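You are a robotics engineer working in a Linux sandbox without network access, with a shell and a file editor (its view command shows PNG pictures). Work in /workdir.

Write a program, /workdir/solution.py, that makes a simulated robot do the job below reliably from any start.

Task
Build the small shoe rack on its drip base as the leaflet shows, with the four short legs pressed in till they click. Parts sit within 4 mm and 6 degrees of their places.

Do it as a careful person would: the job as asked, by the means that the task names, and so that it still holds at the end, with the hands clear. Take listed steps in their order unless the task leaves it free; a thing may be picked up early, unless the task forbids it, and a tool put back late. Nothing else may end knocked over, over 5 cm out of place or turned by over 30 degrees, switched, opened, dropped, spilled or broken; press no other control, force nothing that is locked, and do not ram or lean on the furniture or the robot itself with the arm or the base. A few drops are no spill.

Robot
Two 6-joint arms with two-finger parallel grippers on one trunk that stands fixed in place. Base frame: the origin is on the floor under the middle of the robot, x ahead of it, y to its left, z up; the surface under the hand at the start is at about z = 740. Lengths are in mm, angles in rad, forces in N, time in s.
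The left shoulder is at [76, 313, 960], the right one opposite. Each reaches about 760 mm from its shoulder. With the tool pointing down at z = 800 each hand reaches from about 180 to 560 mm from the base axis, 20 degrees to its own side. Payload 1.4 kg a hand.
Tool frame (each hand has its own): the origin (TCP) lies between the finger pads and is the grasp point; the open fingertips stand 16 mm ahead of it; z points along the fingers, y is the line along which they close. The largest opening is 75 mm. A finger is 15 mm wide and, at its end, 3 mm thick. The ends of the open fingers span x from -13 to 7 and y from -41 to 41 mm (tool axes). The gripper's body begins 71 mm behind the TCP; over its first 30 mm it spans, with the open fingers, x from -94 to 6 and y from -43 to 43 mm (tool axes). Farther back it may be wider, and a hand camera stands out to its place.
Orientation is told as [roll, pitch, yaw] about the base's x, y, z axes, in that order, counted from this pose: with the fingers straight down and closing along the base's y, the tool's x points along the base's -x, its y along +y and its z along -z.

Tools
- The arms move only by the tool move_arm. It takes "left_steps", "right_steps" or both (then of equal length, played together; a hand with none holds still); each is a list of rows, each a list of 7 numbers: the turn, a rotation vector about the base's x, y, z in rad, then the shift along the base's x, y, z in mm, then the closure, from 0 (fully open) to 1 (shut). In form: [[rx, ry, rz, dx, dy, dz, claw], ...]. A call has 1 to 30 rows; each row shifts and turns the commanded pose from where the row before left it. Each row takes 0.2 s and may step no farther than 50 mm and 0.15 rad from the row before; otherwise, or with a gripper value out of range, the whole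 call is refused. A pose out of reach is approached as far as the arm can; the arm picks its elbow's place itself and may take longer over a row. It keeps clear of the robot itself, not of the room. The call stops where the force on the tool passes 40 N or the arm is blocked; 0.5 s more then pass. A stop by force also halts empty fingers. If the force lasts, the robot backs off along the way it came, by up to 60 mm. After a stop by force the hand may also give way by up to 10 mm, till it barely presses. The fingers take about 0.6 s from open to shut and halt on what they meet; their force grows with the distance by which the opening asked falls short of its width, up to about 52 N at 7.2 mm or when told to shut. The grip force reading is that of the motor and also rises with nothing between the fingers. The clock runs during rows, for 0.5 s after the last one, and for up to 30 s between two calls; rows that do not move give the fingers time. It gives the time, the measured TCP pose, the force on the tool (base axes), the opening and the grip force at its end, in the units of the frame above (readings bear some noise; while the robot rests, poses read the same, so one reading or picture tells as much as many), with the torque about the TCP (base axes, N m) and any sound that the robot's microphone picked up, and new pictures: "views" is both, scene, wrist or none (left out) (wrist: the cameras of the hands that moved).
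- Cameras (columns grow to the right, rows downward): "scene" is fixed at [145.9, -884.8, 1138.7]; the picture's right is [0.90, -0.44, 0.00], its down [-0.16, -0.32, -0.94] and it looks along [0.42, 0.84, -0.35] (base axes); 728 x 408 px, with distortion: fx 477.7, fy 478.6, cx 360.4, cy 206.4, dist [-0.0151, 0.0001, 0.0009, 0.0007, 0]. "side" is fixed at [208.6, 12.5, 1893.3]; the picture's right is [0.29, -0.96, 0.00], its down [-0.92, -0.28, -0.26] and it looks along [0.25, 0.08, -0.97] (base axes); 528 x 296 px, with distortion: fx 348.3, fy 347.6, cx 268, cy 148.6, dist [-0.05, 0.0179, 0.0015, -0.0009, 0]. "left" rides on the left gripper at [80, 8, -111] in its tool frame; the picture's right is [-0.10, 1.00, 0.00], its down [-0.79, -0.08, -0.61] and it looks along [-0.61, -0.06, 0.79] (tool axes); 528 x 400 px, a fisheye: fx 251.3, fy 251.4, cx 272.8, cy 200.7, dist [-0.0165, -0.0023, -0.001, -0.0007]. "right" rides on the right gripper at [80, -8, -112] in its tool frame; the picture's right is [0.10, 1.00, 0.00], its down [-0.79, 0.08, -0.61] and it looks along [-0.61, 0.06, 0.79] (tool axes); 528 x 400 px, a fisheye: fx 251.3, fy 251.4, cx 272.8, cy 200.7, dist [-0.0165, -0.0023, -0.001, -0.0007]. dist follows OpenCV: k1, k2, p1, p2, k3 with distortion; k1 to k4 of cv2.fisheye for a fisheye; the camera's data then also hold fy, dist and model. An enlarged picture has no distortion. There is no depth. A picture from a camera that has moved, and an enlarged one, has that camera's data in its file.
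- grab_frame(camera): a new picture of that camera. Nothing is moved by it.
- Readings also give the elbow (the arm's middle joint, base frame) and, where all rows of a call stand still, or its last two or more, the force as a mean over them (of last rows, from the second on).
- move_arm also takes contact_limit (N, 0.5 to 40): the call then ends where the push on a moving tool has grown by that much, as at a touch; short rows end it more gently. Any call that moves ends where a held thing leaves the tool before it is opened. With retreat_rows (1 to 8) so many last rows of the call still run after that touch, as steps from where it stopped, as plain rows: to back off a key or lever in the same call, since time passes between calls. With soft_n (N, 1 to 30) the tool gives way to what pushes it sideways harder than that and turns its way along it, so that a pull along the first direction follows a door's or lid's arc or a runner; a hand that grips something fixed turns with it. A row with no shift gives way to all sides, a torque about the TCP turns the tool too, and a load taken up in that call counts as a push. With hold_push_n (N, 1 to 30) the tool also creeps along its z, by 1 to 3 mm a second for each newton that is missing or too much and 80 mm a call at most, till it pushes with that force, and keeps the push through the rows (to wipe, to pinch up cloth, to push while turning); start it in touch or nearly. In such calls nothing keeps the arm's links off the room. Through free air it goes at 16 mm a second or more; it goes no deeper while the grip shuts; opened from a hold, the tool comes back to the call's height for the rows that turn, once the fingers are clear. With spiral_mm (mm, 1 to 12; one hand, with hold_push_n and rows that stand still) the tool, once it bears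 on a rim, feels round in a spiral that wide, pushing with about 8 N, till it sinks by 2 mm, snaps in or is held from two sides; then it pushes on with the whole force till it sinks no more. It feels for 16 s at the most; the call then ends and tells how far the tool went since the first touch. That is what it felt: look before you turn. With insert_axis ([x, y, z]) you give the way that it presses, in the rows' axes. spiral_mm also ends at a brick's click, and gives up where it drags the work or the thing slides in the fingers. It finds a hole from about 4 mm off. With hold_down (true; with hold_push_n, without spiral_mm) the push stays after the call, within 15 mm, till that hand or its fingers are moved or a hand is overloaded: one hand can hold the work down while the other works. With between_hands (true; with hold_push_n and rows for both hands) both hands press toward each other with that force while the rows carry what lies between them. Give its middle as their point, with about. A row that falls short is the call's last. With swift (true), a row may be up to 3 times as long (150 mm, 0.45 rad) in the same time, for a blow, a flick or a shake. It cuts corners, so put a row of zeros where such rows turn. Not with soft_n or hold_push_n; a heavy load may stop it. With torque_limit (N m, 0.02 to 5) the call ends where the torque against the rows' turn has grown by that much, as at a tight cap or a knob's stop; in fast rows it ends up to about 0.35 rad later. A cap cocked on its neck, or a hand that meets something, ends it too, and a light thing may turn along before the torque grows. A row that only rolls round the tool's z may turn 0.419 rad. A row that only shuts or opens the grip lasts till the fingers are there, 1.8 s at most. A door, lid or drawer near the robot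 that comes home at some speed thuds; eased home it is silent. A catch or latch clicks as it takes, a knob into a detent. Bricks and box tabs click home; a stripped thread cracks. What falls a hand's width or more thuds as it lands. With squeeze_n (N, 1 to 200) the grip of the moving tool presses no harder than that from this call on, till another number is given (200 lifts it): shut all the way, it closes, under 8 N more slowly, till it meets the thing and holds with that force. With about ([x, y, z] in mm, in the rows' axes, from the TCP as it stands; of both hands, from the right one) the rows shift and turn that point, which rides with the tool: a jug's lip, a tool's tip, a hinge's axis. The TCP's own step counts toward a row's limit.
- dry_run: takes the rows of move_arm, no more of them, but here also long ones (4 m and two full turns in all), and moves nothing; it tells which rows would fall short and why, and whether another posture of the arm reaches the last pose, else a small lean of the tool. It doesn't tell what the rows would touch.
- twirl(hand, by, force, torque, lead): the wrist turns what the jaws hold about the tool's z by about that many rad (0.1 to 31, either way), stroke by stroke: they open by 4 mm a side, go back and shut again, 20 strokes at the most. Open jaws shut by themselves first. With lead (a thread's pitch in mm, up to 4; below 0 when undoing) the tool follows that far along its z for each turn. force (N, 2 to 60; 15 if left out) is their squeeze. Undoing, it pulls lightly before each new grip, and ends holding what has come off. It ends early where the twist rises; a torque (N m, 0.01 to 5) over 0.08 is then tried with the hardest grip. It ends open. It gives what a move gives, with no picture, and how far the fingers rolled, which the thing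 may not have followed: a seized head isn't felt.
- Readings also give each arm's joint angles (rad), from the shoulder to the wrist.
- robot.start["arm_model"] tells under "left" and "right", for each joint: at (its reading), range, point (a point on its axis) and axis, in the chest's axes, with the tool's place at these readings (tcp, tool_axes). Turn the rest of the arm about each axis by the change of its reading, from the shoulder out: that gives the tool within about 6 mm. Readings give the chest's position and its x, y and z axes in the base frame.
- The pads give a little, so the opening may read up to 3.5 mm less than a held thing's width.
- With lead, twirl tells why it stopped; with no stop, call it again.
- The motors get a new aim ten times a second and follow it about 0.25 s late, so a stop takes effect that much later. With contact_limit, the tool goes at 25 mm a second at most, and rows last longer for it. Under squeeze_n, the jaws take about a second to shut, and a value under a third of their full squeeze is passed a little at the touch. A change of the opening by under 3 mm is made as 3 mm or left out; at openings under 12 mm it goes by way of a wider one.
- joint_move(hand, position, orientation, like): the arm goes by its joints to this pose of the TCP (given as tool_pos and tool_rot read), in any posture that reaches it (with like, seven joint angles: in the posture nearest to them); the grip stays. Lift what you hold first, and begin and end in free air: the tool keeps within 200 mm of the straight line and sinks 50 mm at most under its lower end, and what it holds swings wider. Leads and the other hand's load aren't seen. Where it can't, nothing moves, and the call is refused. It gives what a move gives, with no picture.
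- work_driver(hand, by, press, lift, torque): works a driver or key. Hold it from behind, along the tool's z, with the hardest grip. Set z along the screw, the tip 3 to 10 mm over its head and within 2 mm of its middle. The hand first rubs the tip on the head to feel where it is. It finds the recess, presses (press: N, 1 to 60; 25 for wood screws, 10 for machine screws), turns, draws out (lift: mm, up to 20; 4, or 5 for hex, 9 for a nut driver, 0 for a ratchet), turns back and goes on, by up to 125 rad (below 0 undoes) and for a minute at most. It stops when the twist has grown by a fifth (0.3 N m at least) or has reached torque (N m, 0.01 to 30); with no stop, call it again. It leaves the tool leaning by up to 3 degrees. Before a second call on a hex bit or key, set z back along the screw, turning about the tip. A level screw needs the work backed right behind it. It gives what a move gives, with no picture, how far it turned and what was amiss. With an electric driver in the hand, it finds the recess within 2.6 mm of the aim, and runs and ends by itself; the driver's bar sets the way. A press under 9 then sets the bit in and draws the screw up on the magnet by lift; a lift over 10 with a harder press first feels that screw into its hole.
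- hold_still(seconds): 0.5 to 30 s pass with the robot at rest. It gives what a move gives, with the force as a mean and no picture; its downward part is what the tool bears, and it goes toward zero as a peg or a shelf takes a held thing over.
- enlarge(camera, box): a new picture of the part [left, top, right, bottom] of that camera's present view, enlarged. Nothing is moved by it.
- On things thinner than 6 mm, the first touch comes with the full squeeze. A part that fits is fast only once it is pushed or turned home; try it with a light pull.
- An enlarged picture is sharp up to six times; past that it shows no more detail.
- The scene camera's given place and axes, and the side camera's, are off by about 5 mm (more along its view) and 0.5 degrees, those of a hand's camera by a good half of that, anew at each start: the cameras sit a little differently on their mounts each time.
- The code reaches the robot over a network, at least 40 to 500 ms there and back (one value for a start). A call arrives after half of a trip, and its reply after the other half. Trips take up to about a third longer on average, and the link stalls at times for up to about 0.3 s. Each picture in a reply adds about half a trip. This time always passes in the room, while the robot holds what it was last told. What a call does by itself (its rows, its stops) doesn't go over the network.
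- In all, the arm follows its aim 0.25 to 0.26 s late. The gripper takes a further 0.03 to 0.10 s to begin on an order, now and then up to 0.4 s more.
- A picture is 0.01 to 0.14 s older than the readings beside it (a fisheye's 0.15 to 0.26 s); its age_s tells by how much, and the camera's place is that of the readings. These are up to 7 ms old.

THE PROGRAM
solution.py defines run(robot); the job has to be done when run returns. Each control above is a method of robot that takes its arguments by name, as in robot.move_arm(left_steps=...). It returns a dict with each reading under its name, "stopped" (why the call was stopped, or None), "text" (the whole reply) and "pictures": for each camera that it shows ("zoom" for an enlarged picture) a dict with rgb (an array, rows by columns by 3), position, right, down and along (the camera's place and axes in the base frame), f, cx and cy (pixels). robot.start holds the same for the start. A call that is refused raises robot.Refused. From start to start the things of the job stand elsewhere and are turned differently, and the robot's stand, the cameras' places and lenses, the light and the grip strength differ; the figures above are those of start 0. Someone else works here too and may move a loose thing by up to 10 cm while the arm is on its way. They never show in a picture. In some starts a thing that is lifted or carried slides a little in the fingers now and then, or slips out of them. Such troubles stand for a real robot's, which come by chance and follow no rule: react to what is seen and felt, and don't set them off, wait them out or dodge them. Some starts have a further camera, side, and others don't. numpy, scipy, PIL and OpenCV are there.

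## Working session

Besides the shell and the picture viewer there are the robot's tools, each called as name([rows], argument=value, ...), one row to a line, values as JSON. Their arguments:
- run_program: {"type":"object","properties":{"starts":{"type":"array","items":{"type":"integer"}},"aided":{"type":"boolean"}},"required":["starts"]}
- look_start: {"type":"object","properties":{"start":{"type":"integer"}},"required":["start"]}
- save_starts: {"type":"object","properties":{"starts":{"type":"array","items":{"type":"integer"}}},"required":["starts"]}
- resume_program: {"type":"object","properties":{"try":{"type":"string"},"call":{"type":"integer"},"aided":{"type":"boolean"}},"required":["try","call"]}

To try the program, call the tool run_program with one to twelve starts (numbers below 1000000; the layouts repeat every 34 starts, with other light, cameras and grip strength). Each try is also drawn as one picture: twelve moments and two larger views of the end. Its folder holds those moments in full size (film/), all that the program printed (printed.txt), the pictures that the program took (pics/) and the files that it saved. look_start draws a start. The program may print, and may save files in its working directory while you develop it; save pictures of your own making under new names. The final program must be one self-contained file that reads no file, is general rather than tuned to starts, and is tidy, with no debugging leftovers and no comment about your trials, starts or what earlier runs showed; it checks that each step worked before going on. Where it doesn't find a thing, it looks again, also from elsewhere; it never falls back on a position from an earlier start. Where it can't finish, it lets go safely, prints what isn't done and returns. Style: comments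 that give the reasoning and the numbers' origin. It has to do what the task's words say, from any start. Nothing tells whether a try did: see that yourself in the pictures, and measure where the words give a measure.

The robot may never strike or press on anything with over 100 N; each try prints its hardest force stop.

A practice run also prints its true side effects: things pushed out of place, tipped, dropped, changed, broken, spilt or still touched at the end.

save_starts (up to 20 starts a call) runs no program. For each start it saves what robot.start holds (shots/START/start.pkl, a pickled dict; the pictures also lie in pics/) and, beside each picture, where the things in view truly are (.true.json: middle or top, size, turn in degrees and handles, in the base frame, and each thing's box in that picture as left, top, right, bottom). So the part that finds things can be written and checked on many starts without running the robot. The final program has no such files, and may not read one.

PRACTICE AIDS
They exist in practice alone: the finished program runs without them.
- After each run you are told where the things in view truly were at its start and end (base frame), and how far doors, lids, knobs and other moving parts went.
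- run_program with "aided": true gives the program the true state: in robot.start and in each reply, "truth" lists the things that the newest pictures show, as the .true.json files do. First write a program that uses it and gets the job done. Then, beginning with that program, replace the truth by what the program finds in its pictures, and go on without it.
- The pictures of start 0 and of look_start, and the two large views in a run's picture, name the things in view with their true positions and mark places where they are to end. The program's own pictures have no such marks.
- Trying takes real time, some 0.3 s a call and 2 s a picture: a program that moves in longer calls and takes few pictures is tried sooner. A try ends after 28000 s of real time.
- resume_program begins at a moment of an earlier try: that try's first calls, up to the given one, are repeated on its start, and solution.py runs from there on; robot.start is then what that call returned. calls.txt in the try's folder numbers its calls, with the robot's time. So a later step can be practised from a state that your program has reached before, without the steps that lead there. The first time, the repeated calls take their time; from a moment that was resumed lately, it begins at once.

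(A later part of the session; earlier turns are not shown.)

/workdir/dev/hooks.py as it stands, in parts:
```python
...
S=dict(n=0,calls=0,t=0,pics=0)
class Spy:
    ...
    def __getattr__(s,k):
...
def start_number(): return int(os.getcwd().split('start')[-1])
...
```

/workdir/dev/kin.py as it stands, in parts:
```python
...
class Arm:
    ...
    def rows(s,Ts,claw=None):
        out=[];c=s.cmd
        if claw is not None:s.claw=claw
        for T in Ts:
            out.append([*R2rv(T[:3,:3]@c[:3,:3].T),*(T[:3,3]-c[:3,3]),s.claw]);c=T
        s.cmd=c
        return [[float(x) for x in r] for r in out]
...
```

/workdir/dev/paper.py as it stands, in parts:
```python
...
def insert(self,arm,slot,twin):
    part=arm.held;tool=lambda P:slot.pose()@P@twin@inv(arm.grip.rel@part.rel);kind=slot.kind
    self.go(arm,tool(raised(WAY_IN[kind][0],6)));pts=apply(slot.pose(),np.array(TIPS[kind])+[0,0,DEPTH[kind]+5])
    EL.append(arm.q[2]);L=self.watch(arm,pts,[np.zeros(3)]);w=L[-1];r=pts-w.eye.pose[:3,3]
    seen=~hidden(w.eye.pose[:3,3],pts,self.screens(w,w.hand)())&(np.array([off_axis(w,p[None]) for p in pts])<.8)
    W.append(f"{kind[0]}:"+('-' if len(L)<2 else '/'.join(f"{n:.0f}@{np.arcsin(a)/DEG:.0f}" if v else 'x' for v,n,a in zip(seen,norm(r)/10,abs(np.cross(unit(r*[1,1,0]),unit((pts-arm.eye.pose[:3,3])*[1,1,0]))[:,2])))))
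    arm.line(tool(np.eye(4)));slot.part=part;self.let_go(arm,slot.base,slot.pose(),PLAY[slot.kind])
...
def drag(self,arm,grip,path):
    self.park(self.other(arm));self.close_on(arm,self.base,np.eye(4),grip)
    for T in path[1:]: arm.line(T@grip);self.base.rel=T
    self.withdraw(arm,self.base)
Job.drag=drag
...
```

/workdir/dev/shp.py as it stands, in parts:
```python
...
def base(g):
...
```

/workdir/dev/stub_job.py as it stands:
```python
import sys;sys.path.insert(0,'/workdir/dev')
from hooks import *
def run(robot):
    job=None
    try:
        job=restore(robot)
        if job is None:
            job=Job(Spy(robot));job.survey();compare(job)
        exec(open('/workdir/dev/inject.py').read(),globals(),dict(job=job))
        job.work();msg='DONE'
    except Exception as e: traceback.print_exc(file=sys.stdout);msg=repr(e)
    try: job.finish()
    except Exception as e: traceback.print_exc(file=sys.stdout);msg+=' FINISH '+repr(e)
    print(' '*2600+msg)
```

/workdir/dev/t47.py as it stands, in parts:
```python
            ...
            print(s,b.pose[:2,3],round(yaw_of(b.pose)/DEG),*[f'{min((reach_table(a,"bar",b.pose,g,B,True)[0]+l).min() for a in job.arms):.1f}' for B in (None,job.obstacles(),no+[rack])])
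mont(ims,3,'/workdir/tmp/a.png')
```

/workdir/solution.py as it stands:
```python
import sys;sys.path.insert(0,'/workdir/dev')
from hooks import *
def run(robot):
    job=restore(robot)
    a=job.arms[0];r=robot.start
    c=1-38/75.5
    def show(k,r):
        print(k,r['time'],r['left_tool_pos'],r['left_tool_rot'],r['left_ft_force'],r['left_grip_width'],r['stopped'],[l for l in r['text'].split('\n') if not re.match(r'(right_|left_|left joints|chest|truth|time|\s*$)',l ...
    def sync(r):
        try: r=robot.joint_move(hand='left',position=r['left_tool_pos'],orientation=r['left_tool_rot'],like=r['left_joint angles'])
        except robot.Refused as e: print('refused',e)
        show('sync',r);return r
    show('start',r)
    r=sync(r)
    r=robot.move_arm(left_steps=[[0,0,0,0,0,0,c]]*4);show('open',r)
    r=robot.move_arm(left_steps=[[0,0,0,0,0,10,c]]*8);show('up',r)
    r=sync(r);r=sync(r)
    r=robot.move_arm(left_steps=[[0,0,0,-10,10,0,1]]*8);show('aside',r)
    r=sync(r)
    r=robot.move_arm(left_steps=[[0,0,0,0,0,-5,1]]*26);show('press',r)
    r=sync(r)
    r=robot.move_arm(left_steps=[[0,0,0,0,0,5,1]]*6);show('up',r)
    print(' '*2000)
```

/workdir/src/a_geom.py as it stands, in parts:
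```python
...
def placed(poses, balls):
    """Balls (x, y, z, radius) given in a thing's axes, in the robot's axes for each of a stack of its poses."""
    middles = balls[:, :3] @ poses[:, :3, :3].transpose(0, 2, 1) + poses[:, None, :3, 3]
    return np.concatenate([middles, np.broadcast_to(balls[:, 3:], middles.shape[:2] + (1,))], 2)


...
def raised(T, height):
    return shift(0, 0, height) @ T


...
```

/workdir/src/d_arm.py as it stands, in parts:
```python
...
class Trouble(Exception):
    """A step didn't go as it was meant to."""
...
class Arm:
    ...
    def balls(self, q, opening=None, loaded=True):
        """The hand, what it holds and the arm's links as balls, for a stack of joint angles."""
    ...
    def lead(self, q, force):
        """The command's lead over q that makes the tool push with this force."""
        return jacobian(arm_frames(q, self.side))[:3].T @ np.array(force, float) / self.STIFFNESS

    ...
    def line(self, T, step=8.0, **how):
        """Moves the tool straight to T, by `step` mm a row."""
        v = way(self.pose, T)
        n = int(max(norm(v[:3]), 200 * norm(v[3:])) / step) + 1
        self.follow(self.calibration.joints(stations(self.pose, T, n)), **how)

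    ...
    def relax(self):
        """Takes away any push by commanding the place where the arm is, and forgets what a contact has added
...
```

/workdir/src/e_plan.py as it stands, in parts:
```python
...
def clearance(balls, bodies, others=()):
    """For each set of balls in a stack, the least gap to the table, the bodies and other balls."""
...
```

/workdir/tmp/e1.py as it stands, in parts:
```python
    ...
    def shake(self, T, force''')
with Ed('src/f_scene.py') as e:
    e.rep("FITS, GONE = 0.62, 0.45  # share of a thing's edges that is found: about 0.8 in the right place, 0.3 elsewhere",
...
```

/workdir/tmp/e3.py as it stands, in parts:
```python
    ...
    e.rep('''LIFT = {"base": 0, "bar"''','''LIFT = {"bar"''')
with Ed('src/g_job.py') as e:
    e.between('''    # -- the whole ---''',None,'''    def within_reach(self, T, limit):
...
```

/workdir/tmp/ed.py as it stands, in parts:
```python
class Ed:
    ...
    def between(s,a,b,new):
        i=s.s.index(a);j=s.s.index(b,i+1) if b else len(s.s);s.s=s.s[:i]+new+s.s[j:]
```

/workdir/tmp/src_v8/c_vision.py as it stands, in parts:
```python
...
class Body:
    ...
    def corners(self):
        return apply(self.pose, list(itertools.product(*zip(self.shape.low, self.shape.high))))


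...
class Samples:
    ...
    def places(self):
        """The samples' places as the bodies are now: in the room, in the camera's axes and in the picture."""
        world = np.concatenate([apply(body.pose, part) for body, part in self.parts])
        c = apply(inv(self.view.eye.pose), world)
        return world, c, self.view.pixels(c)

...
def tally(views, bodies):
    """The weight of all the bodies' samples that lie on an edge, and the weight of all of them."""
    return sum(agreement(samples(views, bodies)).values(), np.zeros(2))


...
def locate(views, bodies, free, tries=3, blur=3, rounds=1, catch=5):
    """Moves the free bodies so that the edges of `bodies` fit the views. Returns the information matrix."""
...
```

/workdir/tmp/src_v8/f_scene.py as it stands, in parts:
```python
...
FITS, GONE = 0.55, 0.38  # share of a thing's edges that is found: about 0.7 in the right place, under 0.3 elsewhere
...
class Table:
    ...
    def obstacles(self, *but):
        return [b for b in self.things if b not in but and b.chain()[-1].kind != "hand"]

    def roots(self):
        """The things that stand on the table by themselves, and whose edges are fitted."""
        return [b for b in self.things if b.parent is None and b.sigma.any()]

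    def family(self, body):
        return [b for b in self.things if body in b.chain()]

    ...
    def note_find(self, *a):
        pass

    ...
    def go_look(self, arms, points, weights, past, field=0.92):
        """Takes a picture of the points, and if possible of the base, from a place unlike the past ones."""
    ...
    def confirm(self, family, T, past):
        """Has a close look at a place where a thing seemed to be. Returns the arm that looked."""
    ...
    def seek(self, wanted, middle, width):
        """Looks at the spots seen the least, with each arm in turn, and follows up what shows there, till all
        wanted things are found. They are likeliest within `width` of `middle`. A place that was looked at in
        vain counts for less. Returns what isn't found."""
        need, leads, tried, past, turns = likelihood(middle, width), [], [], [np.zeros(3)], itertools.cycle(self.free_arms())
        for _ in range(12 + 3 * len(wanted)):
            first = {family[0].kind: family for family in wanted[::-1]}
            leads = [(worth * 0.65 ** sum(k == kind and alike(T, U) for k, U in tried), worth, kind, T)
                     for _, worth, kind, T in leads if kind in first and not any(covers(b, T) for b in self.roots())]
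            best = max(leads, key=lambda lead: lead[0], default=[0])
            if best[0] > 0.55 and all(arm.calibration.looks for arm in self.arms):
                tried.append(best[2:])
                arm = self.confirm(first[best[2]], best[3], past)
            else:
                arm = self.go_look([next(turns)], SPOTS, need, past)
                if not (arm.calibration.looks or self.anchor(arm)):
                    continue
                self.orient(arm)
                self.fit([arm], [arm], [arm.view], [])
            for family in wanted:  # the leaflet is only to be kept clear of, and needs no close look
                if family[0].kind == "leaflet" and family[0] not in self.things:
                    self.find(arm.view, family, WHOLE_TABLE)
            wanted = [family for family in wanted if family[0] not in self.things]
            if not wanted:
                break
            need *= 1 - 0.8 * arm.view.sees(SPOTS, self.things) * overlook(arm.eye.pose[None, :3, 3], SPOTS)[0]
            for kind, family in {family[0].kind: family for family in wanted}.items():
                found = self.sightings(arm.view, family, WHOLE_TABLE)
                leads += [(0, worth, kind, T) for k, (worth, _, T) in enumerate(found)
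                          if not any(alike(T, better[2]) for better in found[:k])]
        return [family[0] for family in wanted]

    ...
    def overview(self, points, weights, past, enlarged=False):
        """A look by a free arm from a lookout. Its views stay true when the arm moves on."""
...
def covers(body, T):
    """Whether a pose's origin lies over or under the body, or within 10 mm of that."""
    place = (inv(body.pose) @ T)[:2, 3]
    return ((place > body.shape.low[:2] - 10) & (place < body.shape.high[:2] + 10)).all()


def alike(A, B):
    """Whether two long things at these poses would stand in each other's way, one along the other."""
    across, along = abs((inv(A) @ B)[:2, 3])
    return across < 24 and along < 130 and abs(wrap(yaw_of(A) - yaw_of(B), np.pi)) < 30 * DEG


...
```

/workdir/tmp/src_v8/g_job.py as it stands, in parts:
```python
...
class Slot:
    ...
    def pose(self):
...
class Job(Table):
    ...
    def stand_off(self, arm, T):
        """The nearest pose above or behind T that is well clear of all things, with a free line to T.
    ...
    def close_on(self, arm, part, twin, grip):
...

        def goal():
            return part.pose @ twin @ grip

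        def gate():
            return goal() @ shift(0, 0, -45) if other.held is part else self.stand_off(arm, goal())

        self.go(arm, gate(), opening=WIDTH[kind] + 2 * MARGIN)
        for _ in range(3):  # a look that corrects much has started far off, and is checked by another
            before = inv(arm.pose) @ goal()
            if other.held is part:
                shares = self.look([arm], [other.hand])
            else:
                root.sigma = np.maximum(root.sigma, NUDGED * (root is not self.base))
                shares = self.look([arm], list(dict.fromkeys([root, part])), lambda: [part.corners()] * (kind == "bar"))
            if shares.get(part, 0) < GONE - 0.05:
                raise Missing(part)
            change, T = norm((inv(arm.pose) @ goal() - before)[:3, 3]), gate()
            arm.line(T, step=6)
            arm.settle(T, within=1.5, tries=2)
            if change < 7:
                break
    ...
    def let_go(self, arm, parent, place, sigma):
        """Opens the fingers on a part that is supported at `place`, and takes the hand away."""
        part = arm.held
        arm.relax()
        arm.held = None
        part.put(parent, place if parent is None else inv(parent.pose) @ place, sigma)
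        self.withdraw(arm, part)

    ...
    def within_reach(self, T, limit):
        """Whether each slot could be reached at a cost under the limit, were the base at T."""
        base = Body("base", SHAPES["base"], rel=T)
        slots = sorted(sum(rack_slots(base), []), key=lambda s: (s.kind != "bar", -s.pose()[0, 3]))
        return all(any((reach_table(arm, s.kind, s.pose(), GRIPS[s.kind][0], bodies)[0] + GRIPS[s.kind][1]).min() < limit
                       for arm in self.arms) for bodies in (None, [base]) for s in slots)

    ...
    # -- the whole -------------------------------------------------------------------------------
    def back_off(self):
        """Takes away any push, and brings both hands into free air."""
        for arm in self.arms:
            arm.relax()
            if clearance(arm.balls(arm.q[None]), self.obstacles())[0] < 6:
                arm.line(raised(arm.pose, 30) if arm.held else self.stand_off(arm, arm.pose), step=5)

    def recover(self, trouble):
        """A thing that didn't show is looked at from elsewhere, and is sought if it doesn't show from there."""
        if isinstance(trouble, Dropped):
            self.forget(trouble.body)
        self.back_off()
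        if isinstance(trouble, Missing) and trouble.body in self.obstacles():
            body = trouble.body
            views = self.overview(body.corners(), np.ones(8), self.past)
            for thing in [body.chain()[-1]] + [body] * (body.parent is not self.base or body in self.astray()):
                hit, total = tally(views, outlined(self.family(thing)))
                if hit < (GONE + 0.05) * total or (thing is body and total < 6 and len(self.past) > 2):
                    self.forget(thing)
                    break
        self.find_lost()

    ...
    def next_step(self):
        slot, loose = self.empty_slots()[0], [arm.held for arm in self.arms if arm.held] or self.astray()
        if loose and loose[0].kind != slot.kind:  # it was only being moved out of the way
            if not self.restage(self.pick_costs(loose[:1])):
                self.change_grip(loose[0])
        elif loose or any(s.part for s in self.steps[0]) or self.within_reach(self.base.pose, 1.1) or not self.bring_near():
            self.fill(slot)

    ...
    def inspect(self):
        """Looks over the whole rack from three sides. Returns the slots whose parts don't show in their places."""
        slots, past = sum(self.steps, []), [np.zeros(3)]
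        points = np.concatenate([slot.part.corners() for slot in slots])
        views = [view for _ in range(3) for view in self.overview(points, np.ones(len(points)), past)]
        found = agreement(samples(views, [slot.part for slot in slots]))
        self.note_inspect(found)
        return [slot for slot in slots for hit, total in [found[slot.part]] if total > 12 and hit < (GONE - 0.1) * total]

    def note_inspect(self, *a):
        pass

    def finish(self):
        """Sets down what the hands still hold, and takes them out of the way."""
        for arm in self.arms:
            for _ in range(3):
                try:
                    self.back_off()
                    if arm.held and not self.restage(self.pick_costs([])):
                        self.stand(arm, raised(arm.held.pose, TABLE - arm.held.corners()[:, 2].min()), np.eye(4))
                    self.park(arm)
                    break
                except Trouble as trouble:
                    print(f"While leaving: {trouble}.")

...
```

```bash
cd /workdir; python3 - <<'E'
import sys;sys.path.insert(0,'/workdir/tmp');from ed import Ed
with Ed('src/f_scene.py') as e:
    e.between('''        for _ in range(12 + 3 * len(wanted)):''','''            else:
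                arm = self.go_look([next(turns)]''','''        for count in range(18 + 3 * len(wanted)):
            first = {family[0].kind: family for family in wanted[::-1]}
            leads = [(worth, kind, T) for worth, kind, T in leads if kind in first and not any(covers(b, T) for b in self.roots())]
            best = max(leads, key=lambda lead: lead[0], default=[0])
            if best[0] > np.interp(count, (10, 25), (0.55, 0.4)) and all(arm.calibration.looks for arm in self.arms):
                tried.append(best[1:])
                leads = [(worth * 0.65 ** (kind == best[1] and alike(T, best[2])), kind, T) for worth, kind, T in leads]
                arm = self.confirm(first[best[1]], best[2], past)
''')
    e.rep('''                leads += [(0, worth, kind, T) for k, (worth, _, T) in enumerate(found)
                          if not any(alike(T, better[2]) for better in found[:k])]''','''                leads += [(worth * 0.87 ** sum(k == kind and alike(T, U) for k, U in tried), kind, T)
                          for n, (worth, _, T) in enumerate(found) if not any(alike(T, better[2]) for better in found[:n])]''')
with Ed('src/g_job.py') as e:
    e.rep("self.within_reach(self.base.pose, 1.1)","self.within_reach(self.base.pose, 2.5)")
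    e.rep('''            for T in path[1:]:
                grip = inv''','''            for T in [*path[1:], path[-1], path[-1]]:  # the base lags, and catches up at the end
                grip = inv''')
    e.between('''    def back_off(self):''','''    def recover(self''','''    def is_stuck(self, arm):
        """Whether the held part is still in or on another thing."""
        return arm.held and clearance(placed(arm.held.pose[None], arm.held.shape.balls), self.obstacles())[0] < -2

    def back_off(self):
        """Takes away any push, and brings both hands into free air."""
        for arm in self.arms:
            arm.relax()
            if clearance(arm.balls(arm.q[None]), self.obstacles())[0] < 6:
                arm.line(raised(arm.pose, 30) if arm.held else self.stand_off(arm, arm.pose), step=5)
            if self.is_stuck(arm):
                raise Trouble(f"the {arm.held.kind} doesn't come free")

''')
    e.between('''        return [slot for slot in slots for hit, total in [found''','''    def note_inspect''','''        return [slot for slot in slots for hit, total in [found[slot.part]]
                if total > 12 and hit < GONE * total and not self.shows(slot.part)]

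    def shows(self, part):
        """Whether a part fits two close looks from different places."""
        past = [np.zeros(3)]
        views = [view for _ in range(2) for view in self.overview(part.corners(), np.ones(8), past, True)]
        locate(views, [part], [part], tries=2)
        hit, total = tally(views, [part])
        self.note_find(part, 'shows', hit, total, 0)
        return hit >= (GONE - 0.05) * total

''')
    e.between('''            for _ in range(3):
                try:
                    self.back_off()''','''                    if arm.held and not self.restage''','''            for _ in range(3):
                try:
                    if self.is_stuck(arm):  # what it is stuck on carries it
                        self.let_go(arm, None, arm.held.pose, np.zeros(6))
                    self.back_off()
''')
E
export OMP_NUM_THREADS=1 OPENBLAS_NUM_THREADS=1
(python3 dev/paper.py $(seq 0 2 33) > tmp/p0.txt 2>&1 &) ; python3 dev/paper.py $(seq 1 2 33) > tmp/p1.txt 2>&1; sleep 15; sort -n tmp/p0.txt tmp/p1.txt | sed -E 's/ [lrp][LR][012]//g'
```

```text
0 bR2 bL3 bR2 bL1 hL*7 hR1 hL1 ok 20s sim 793 calls 302 elbow [0.81 0.85 0.85]
1 bL1 bL2 bL1 bR1 hL1 hL3 ok 19s sim 745 calls 284 elbow [0.88 0.89 0.91]
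2 bR2 bR2 bR2 bR9 hR2 hL1 ok 16s sim 782 calls 289 elbow [0.94 1.08 1.2 ]
3 rL*2 dL*1 lL*6 bL3 bR1 pL*5 bL2 rL*2 bR1 hL2 hL*8 hR1 ok 28s sim 968 calls 371 elbow [0.76 0.85 0.9 ]
4 bR2 bL3 bR1 rR*2 bL1 hL*6 hR1 hL1 ok 18s sim 836 calls 319 elbow [0.91 0.96 1.05]
5 bR2 bR2 bR7 bR2 hR1 hL1 ok 16s sim 789 calls 292 elbow [0.71 0.88 0.88]
6 bR3 bR4 rL*2 bR1 bR2 hL*6 hR1 hL1 ok 18s sim 851 calls 319 elbow [0.8  0.86 0.89]
7 lL*6 bL3 bR4 pL*5 rR*2 bL1 rL*2 bR1 hL3 hL*9 hR2 ok 22s sim 923 calls 350 elbow [0.78 0.81 0.87]
8 bR2 bL1 bL2 bL4 hL3 hL1 ok 17s sim 743 calls 283 elbow [0.81 0.95 1.06]
9 lL*6 bL3 bR4 rR*1 bL1 rL*2 bR1 hL3 hL*23 hR2 ok 22s sim 904 calls 342 elbow [0.86 0.89 1.01]
10 bL3 bR3 rR*2 bL1 rL*1 bR1 hL1 hL*7 hR1 ok 18s sim 856 calls 327 elbow [0.77 0.94 0.95]
11 bR2 bR2 bR1 bL1 hL*7 hR1 hL1 ok 16s sim 778 calls 298 elbow [0.85 0.94 1.07]
12 lL*6 bR3 bL3 rL*2 bR1 bL1 hL*6 hR1 hL1 ok 21s sim 864 calls 330 elbow [0.84 1.01 1.02]
13 bL3 bR3 rR*2 bL1 rL*1 bR1 hL1 hR6 ok 17s sim 872 calls 330 elbow [0.8  0.92 0.98]
14 bR2 bL3 rL*2 bR1 rR*2 bL1 rR3 hR3 hL2 ok 17s sim 876 calls 331 elbow [0.83 0.91 0.91]
15 bR2 bR3 bR1 bR2 hR3 hL1 ok 15s sim 757 calls 283 elbow [0.91 0.91 0.92]
16 lR3 lL*6 bL3 bR3 pL*5 bL1 rL*2 bR1 hL3 hL*8 hR2 ok 21s sim 918 calls 342 elbow [0.83 0.88 0.89]
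17 lL5 bL2 bR3 bL1 rL*2 bR1 hL1 hL*7 hR1 ok 15s sim 783 calls 301 elbow [0.71 0.9  0.96]
18 bR2 bL4 bL2 bL8 hL3 hL1 ok 17s sim 771 calls 288 elbow [0.82 0.85 0.93]
19 bR3 bL4 rL*2 bR1 rL*11 bL2 hL*7 hR1 hL1 ok 20s sim 887 calls 336 elbow [0.93 0.98 1.01]
20 bR3 bR3 pL*5 pL4 bR1 bR2 hL*7 hR1 hL2 ok 18s sim 847 calls 317 elbow [0.73 0.81 0.83]
21 bL1 bR3 pL*5 rR*2 bL1 rL*2 bR1 hL1 hL*6 hR1 ok 21s sim 909 calls 346 elbow [0.7  0.81 0.84]
22 bL3 bR4 pL*5 rR*2 bL1 rL*2 bR1 hL2 hL*8 hR1 ok 20s sim 886 calls 336 elbow [0.81 0.87 0.93]
23 lL*6 lL*6 bL4 bR4 pL*5 bL1 rL*2 bR1 hL2 hL*8 hR1 ok 25s sim 928 calls 350 elbow [0.82 0.88 0.9 ]
24 bR4 bR2 rL*2 bR1 bL1 hL*7 hR1 hL1 ok 19s sim 825 calls 315 elbow [0.84 0.85 1.07]
25 bL2 bL3 bL3 rL*5 bR1 hL1 hL3 ok 20s sim 765 calls 292 elbow [0.93 0.99 1.08]
26 bL1 bL1 bL5 bL2 hL1 hL3 ok 19s sim 745 calls 279 elbow [0.79 0.82 0.87]
27 bR2 bR4 bR1 rR*2 bL1 hR2 hL1 ok 16s sim 801 calls 304 elbow [0.83 0.89 0.9 ]
28 bL1 bR3 bL1 bR1 hL1 hL*7 hR1 ok 16s sim 763 calls 292 elbow [0.85 0.93 1.06]
29 bL1 bL1 bL2 rL*2 bR1 hL1 hL5 ok 19s sim 780 calls 295 elbow [0.79 0.8  0.93]
30 lL5 bR3 bL3 bR2 rR*1 bL1 rR3 rR3 hL3 hL1 ok 15s sim 805 calls 302 elbow [0.71 0.8  0.81]
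31 rR*1 rR*1 dR*1 lL*6 lL*6 bR4 bR1 rL*2 bR1 bR2 hL*7 hR1 hL5 ok 33s sim 955 calls 372 elbow [0.75 0.84 0.85]
32 rL*1 dR*1 bR4 bR2 pR4 pL*5 rL*2 bR1 rL*1 bR1 hR5 hL5 ok 25s sim 915 calls 355 elbow [0.87 0.89 0.89]
33 bR1 bL3 rL*2 bR1 rR*2 bL1 hL4 hL1 ok 19s sim 840 calls 318 elbow [0.75 0.95 0.96]
```

```bash
cd /workdir; cat > dev/drops.py <<'E'
"""Practice only: lets parts fall on purpose, to exercise the recovery."""
from hooks import *
def install(job,chance,plan=None):
    rng=np.random.default_rng(start_number());D=dict(at=None,n=0,last=None)
    pick=Job.pick
    def mypick(self,arm,part,k):
        new=arm.held is not part;pick(self,arm,part,k)
        if new:
            D['n']+=1
            if part is not D['last'] and (D['n'] in plan if plan else rng.random()<chance.get(part.kind,0)): D.update(at=S['t']+rng.uniform(1.5,6),arm=arm,last=part)
    Job.pick=mypick
    spy=job.robot;raw=Spy.__getattr__(spy,'move_arm')
    def move_arm(**kw):
        (key,rows),=kw.items()
        if D['at'] is not None and D['arm'].held is None: D['at']=None
        if D['at'] is None or not key.startswith(D['arm'].side) or S['t']+0.2*len(rows)<D['at']: return raw(**kw)
        k=int(np.clip((D['at']-S['t'])/0.2,1,len(rows)));D['at']=None;w=WIDTH[D['arm'].held.kind]+8
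        r=raw(**{key:rows[:k]+[[0]*6+[1-w/75.5]]*3+[[0]*6+[1]]*3})
        print(f"   [{S['calls']}] !! INJECTED DROP of {D['arm'].held.kind} at",r[D['arm'].side+'_tool_pos'],r[D['arm'].side+'_grip_width'],flush=True)
        return {**r,'stopped':'injected'}
    spy.move_arm=move_arm
E
cat > dev/inject.py <<'E'
import drops
drops.install(job,dict(leg=.3,bar=.3,rod=.2,post=.25,handle=.4))
E
cp dev/stub_job.py solution.py
```

```text
(no output)
```

run_program(starts=[19,43,3,11,12], aided=true)

```text
start 19: the program ran to its end; ended at 443 s after 164 calls; force stops 0; side effects: tr leg1 on the floor; picture: runs/034_start19/film.png
truly, at the start (base frame, mm): drip base middle [469.0, 23.0, 754.0], turned -78.0 degrees; long post middle [424.0, 454.0, 811.0], turned -78.0 degrees; long post middle [434.0, 408.0, 811.0], turned -78.0 degrees; long post middle [444.0, 362.0, 811.0], turned -78.0 degrees; long post middle [453.0, 317.0, 811.0], turned -78.0 degrees; side bar middle [215.0, 113.0, 762.0], turned -2.0 degrees; side bar middle [251.0, -177.0, 762.0], turned 177.0 degrees; shelf rod middle [492.0, -264.0, 763.0], turned -12.0 degrees; shelf rod middle [484.0, -301.0, 763.0], turned -12.0 degrees; shelf rod middle [476.0, -338.0, 763.0], turned -12.0 degrees; side bar middle [274.0, 94.0, 762.0], turned -170.0 degrees; side bar middle [298.0, -87.0, 762.0], turned -2.0 degrees; shelf rod middle [468.0, -376.0, 763.0], turned -12.0 degrees; shelf rod middle [460.0, -413.0, 763.0], turned -12.0 degrees; shelf rod middle [452.0, -450.0, 763.0], turned -12.0 degrees; hoop handle middle [316.0, 360.0, 784.0], turned 12.0 degrees
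truly, at the end (base frame, mm): drip base middle [470.0, 23.0, 754.0], turned -78.0 degrees; long post middle [425.0, 454.0, 811.0], turned -78.0 degrees; long post middle [434.0, 408.0, 811.0], turned -78.0 degrees; long post middle [444.0, 362.0, 811.0], turned -78.0 degrees; long post middle [454.0, 317.0, 811.0], turned -78.0 degrees; side bar middle [215.0, 113.0, 762.0], turned -2.0 degrees; side bar middle [251.0, -177.0, 762.0], turned 177.0 degrees; shelf rod middle [492.0, -264.0, 763.0], turned -12.0 degrees; shelf rod middle [484.0, -301.0, 763.0], turned -12.0 degrees; shelf rod middle [476.0, -338.0, 763.0], turned -12.0 degrees; side bar middle [274.0, 94.0, 762.0], turned -170.0 degrees; side bar middle [298.0, -87.0, 762.0], turned -2.0 degrees; shelf rod middle [468.0, -376.0, 763.0], turned -12.0 degrees; shelf rod middle [460.0, -413.0, 763.0], turned -12.0 degrees; shelf rod middle [452.0, -450.0, 763.0], turned -12.0 degrees; hoop handle middle [317.0, 360.0, 784.0], turned 12.0 degrees
                                                                                                                                                                                                                                                                                                                                                                                                                                                                                                                                                                                                                                                                                                                                                                                                                                                                                                                                                                                                                                                                                                                                                                                                                                                                                                                                                                                                                            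                                                                                                                                                                                                                                                                                                                                                                                                                                                                                                                                                                                                                                                                                                                                                                                                                                                                                                                                                                                                                                                                                                                                      DeadEnd("the leg can't be found")

start 43: the program ran to its end; ended at 1288 s after 561 calls; force stops 0; side effects: none; picture: runs/034_start43/film.png
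truly, at the start (base frame, mm): drip base middle [584.0, 23.0, 754.0], turned -91.0 degrees; long post middle [697.0, 423.0, 811.0], turned -90.0 degrees; long post middle [697.0, 376.0, 811.0], turned -90.0 degrees; long post middle [697.0, 329.0, 811.0], turned -90.0 degrees; long post middle [697.0, 283.0, 811.0], turned -90.0 degrees; side bar middle [341.0, 227.0, 762.0], turned 4.0 degrees; side bar middle [331.0, -37.0, 762.0], turned -168.0 degrees; shelf rod middle [481.0, -237.0, 763.0], turned 6.0 degrees; shelf rod middle [485.0, -275.0, 763.0], turned 6.0 degrees; shelf rod middle [489.0, -313.0, 763.0], turned 6.0 degrees; side bar middle [388.0, 174.0, 762.0], turned 178.0 degrees; side bar middle [401.0, -55.0, 762.0], turned -5.0 degrees; shelf rod middle [494.0, -350.0, 763.0], turned 6.0 degrees; shelf rod middle [498.0, -388.0, 763.0], turned 6.0 degrees; shelf rod middle [502.0, -426.0, 763.0], turned 6.0 degrees; hoop handle middle [572.0, 352.0, 784.0], turned 0.0 degrees
truly, at the end (base frame, mm): drip base middle [585.0, 23.0, 754.0], turned -91.0 degrees; long post middle [652.0, -134.0, 877.0], turned -85.0 degrees; long post middle [756.0, 132.0, 746.0], turned 4.0 degrees; long post middle [658.0, 176.0, 877.0], turned -106.0 degrees; long post middle [518.0, 179.0, 877.0], turned -106.0 degrees; side bar middle [588.0, 178.0, 810.0], turned -91.0 degrees; side bar middle [582.0, -132.0, 810.0], turned 89.0 degrees; shelf rod middle [585.0, 22.0, 817.0], turned 89.0 degrees; shelf rod middle [625.0, 21.0, 817.0], turned 89.0 degrees; shelf rod middle [489.0, -313.0, 763.0], turned 6.0 degrees; side bar middle [388.0, 174.0, 762.0], turned 178.0 degrees; side bar middle [445.0, -29.0, 762.0], turned -3.0 degrees; shelf rod middle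 [494.0, -350.0, 763.0], turned 6.0 degrees; shelf rod middle [544.0, 24.0, 817.0], turned 89.0 degrees; shelf rod middle [502.0, -426.0, 763.0], turned 6.0 degrees; hoop handle middle [572.0, 352.0, 784.0], turned 0.0 degrees
                                                                                                                                                                                                                                                                                                                                                                                                                                                                                                                                                                                                                                                                                                                                                                                                                                                                                                                                                                                                                                                                                                                                                                                                                                                                                                                                                                                                                                                                                                                                                                                                                                                                                                                                                                                                                                                                                                                                                                                                                                                                                                                                                                                                                                                             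                                                                                                                                                                                                                                                                                      DeadEnd('no hand can bring a post to its place')

start 3: the program ran to its end; ended at 373 s after 143 calls; force stops 0; side effects: none; picture: runs/034_start3/film.png
truly, at the start (base frame, mm): drip base middle [700.0, -23.0, 754.0], turned -81.0 degrees; long post middle [647.0, 401.0, 811.0], turned -76.0 degrees; long post middle [658.0, 356.0, 811.0], turned -76.0 degrees; long post middle [669.0, 311.0, 811.0], turned -76.0 degrees; long post middle [680.0, 265.0, 811.0], turned -76.0 degrees; side bar middle [454.0, 72.0, 762.0], turned 0.0 degrees; side bar middle [438.0, -122.0, 762.0], turned -180.0 degrees; shelf rod middle [525.0, -308.0, 763.0], turned -2.0 degrees; shelf rod middle [524.0, -346.0, 763.0], turned -2.0 degrees; shelf rod middle [523.0, -384.0, 763.0], turned -2.0 degrees; side bar middle [517.0, 43.0, 762.0], turned 175.0 degrees; side bar middle [500.0, -168.0, 762.0], turned 162.0 degrees; shelf rod middle [522.0, -422.0, 763.0], turned -2.0 degrees; shelf rod middle [521.0, -460.0, 763.0], turned -2.0 degrees; shelf rod middle [520.0, -498.0, 763.0], turned -2.0 degrees; hoop handle middle [542.0, 303.0, 784.0], turned 14.0 degrees
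truly, at the end (base frame, mm): drip base middle [700.0, -23.0, 754.0], turned -81.0 degrees; long post middle [647.0, 401.0, 811.0], turned -76.0 degrees; long post middle [658.0, 356.0, 811.0], turned -76.0 degrees; long post middle [669.0, 311.0, 811.0], turned -76.0 degrees; long post middle [680.0, 265.0, 811.0], turned -76.0 degrees; side bar middle [451.0, 72.0, 762.0], turned -3.0 degrees; side bar middle [438.0, -122.0, 762.0], turned -180.0 degrees; shelf rod middle [525.0, -308.0, 763.0], turned -2.0 degrees; shelf rod middle [524.0, -346.0, 763.0], turned -2.0 degrees; shelf rod middle [523.0, -384.0, 763.0], turned -2.0 degrees; side bar middle [526.0, 24.0, 751.0], turned 147.0 degrees; side bar middle [500.0, -168.0, 762.0], turned 162.0 degrees; shelf rod middle [522.0, -422.0, 763.0], turned -2.0 degrees; shelf rod middle [521.0, -460.0, 763.0], turned -2.0 degrees; shelf rod middle [520.0, -498.0, 763.0], turned -2.0 degrees; hoop handle middle [542.0, 303.0, 784.0], turned 14.0 degrees
                                                                                                                                                                                                                                                                                                                                                                                                                                                                                                                                                                                                                                                                                                                                                                                                                                                                                                                                                                                                                                                                                                                                                                                                                                                                                                                                                                                                                                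                                                                                                                                                                                                                                                                                                                                                                                                                                                                                                                                                                                                                                                                                                                                                                                                                                                                                                                                                                                                                                                                                                                           DeadEnd('no free way for the right arm')

start 11: the program ran to its end; ended at 1214 s after 496 calls; force stops 0; side effects: none; picture: runs/034_start11/film.png
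truly, at the start (base frame, mm): drip base middle [495.0, -71.0, 754.0], turned -85.0 degrees; long post middle [545.0, 424.0, 811.0], turned -67.0 degrees; long post middle [563.0, 381.0, 811.0], turned -67.0 degrees; long post middle [581.0, 338.0, 811.0], turned -67.0 degrees; long post middle [599.0, 295.0, 811.0], turned -67.0 degrees; side bar middle [309.0, 51.0, 762.0], turned -178.0 degrees; side bar middle [302.0, -154.0, 762.0], turned 174.0 degrees; shelf rod middle [452.0, -321.0, 763.0], turned 4.0 degrees; shelf rod middle [455.0, -358.0, 763.0], turned 4.0 degrees; shelf rod middle [457.0, -396.0, 763.0], turned 4.0 degrees; side bar middle [483.0, 151.0, 762.0], turned 95.0 degrees; side bar middle [354.0, -138.0, 762.0], turned -1.0 degrees; shelf rod middle [460.0, -434.0, 763.0], turned 4.0 degrees; shelf rod middle [463.0, -472.0, 763.0], turned 4.0 degrees; shelf rod middle [466.0, -510.0, 763.0], turned 4.0 degrees; hoop handle middle [457.0, 311.0, 784.0], turned 23.0 degrees
truly, at the end (base frame, mm): drip base middle [495.0, -71.0, 754.0], turned -85.0 degrees; long post middle [578.0, -220.0, 877.0], turned -100.0 degrees; long post middle [553.0, 89.0, 877.0], turned -100.0 degrees; long post middle [542.0, 202.0, 805.0], turned -90.0 degrees; long post middle [599.0, 295.0, 811.0], turned -67.0 degrees; side bar middle [309.0, 51.0, 762.0], turned -178.0 degrees; side bar middle [302.0, -154.0, 762.0], turned 174.0 degrees; shelf rod middle [535.0, -68.0, 817.0], turned 95.0 degrees; shelf rod middle [495.0, -70.0, 817.0], turned 95.0 degrees; shelf rod middle [457.0, -396.0, 763.0], turned 4.0 degrees; side bar middle [508.0, -225.0, 810.0], turned 95.0 degrees; side bar middle [483.0, 84.0, 810.0], turned -85.0 degrees; shelf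 rod middle [460.0, -434.0, 763.0], turned 4.0 degrees; shelf rod middle [455.0, -72.0, 817.0], turned 95.0 degrees; shelf rod middle [466.0, -510.0, 763.0], turned 4.0 degrees; hoop handle middle [457.0, 311.0, 784.0], turned 23.0 degrees
                                                                                                                                                                                                                                                                                                                                                                                                                                                                                                                                                                                                                                                                                                                                                                                                                                                                                                                                                                                                                                                                                                                                                                                                                                                                                                                                                                                                                                                                                                                                                                                                                                                                                                                                                                                                                                                                                                                                                                                                                                                                                                                                                                                                                                                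                                                                                                                                                                                                                                                                                              Refused('the rows must be a list of 1 to 30 entries')

start 12: the program ran to its end; ended at 118 s after 47 calls; force stops 0; side effects: none; picture: runs/034_start12/film.png
truly, at the start (base frame, mm): drip base middle [578.0, 80.0, 754.0], turned -83.0 degrees; long post middle [584.0, 490.0, 811.0], turned -103.0 degrees; long post middle [573.0, 444.0, 811.0], turned -103.0 degrees; long post middle [563.0, 399.0, 811.0], turned -103.0 degrees; long post middle [552.0, 354.0, 811.0], turned -103.0 degrees; side bar middle [337.0, 222.0, 762.0], turned -10.0 degrees; side bar middle [342.0, -8.0, 762.0], turned -173.0 degrees; shelf rod middle [578.0, -183.0, 763.0], turned 0.0 degrees; shelf rod middle [577.0, -221.0, 763.0], turned 0.0 degrees; shelf rod middle [577.0, -259.0, 763.0], turned 0.0 degrees; side bar middle [413.0, 210.0, 762.0], turned -179.0 degrees; side bar middle [404.0, -27.0, 762.0], turned 7.0 degrees; shelf rod middle [577.0, -297.0, 763.0], turned 0.0 degrees; shelf rod middle [576.0, -335.0, 763.0], turned 0.0 degrees; shelf rod middle [576.0, -373.0, 763.0], turned 0.0 degrees; hoop handle middle [446.0, 451.0, 784.0], turned -13.0 degrees
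truly, at the end (base frame, mm): drip base middle [578.0, 80.0, 754.0], turned -83.0 degrees; long post middle [584.0, 490.0, 811.0], turned -103.0 degrees; long post middle [573.0, 444.0, 811.0], turned -103.0 degrees; long post middle [563.0, 399.0, 811.0], turned -103.0 degrees; long post middle [552.0, 354.0, 811.0], turned -103.0 degrees; side bar middle [337.0, 222.0, 762.0], turned -10.0 degrees; side bar middle [342.0, -8.0, 762.0], turned -173.0 degrees; shelf rod middle [578.0, -183.0, 763.0], turned 0.0 degrees; shelf rod middle [577.0, -221.0, 763.0], turned 0.0 degrees; shelf rod middle [577.0, -259.0, 763.0], turned 0.0 degrees; side bar middle [413.0, 210.0, 762.0], turned -179.0 degrees; side bar middle [404.0, -27.0, 762.0], turned 7.0 degrees; shelf rod middle [577.0, -297.0, 763.0], turned 0.0 degrees; shelf rod middle [576.0, -335.0, 763.0], turned 0.0 degrees; shelf rod middle [576.0, -373.0, 763.0], turned 0.0 degrees; hoop handle middle [446.0, 451.0, 784.0], turned -13.0 degrees
                                                                                                                                                                                                                                                                                                                                                                                                                                                                                                                                                                                                                                                                                                                                                                                                                                                                                                                                                                                                                                                                                                                                                                                                                                                                                                                                                                                                                                   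                                                                                                                                                                                                                                                                                                                                                                                                                                                                                                                                                                                                                                                                                                                                                                                                                                                                                                                                                                                                                                                                                                           Refused('the rows must be a list of 1 to 30 entries')
```

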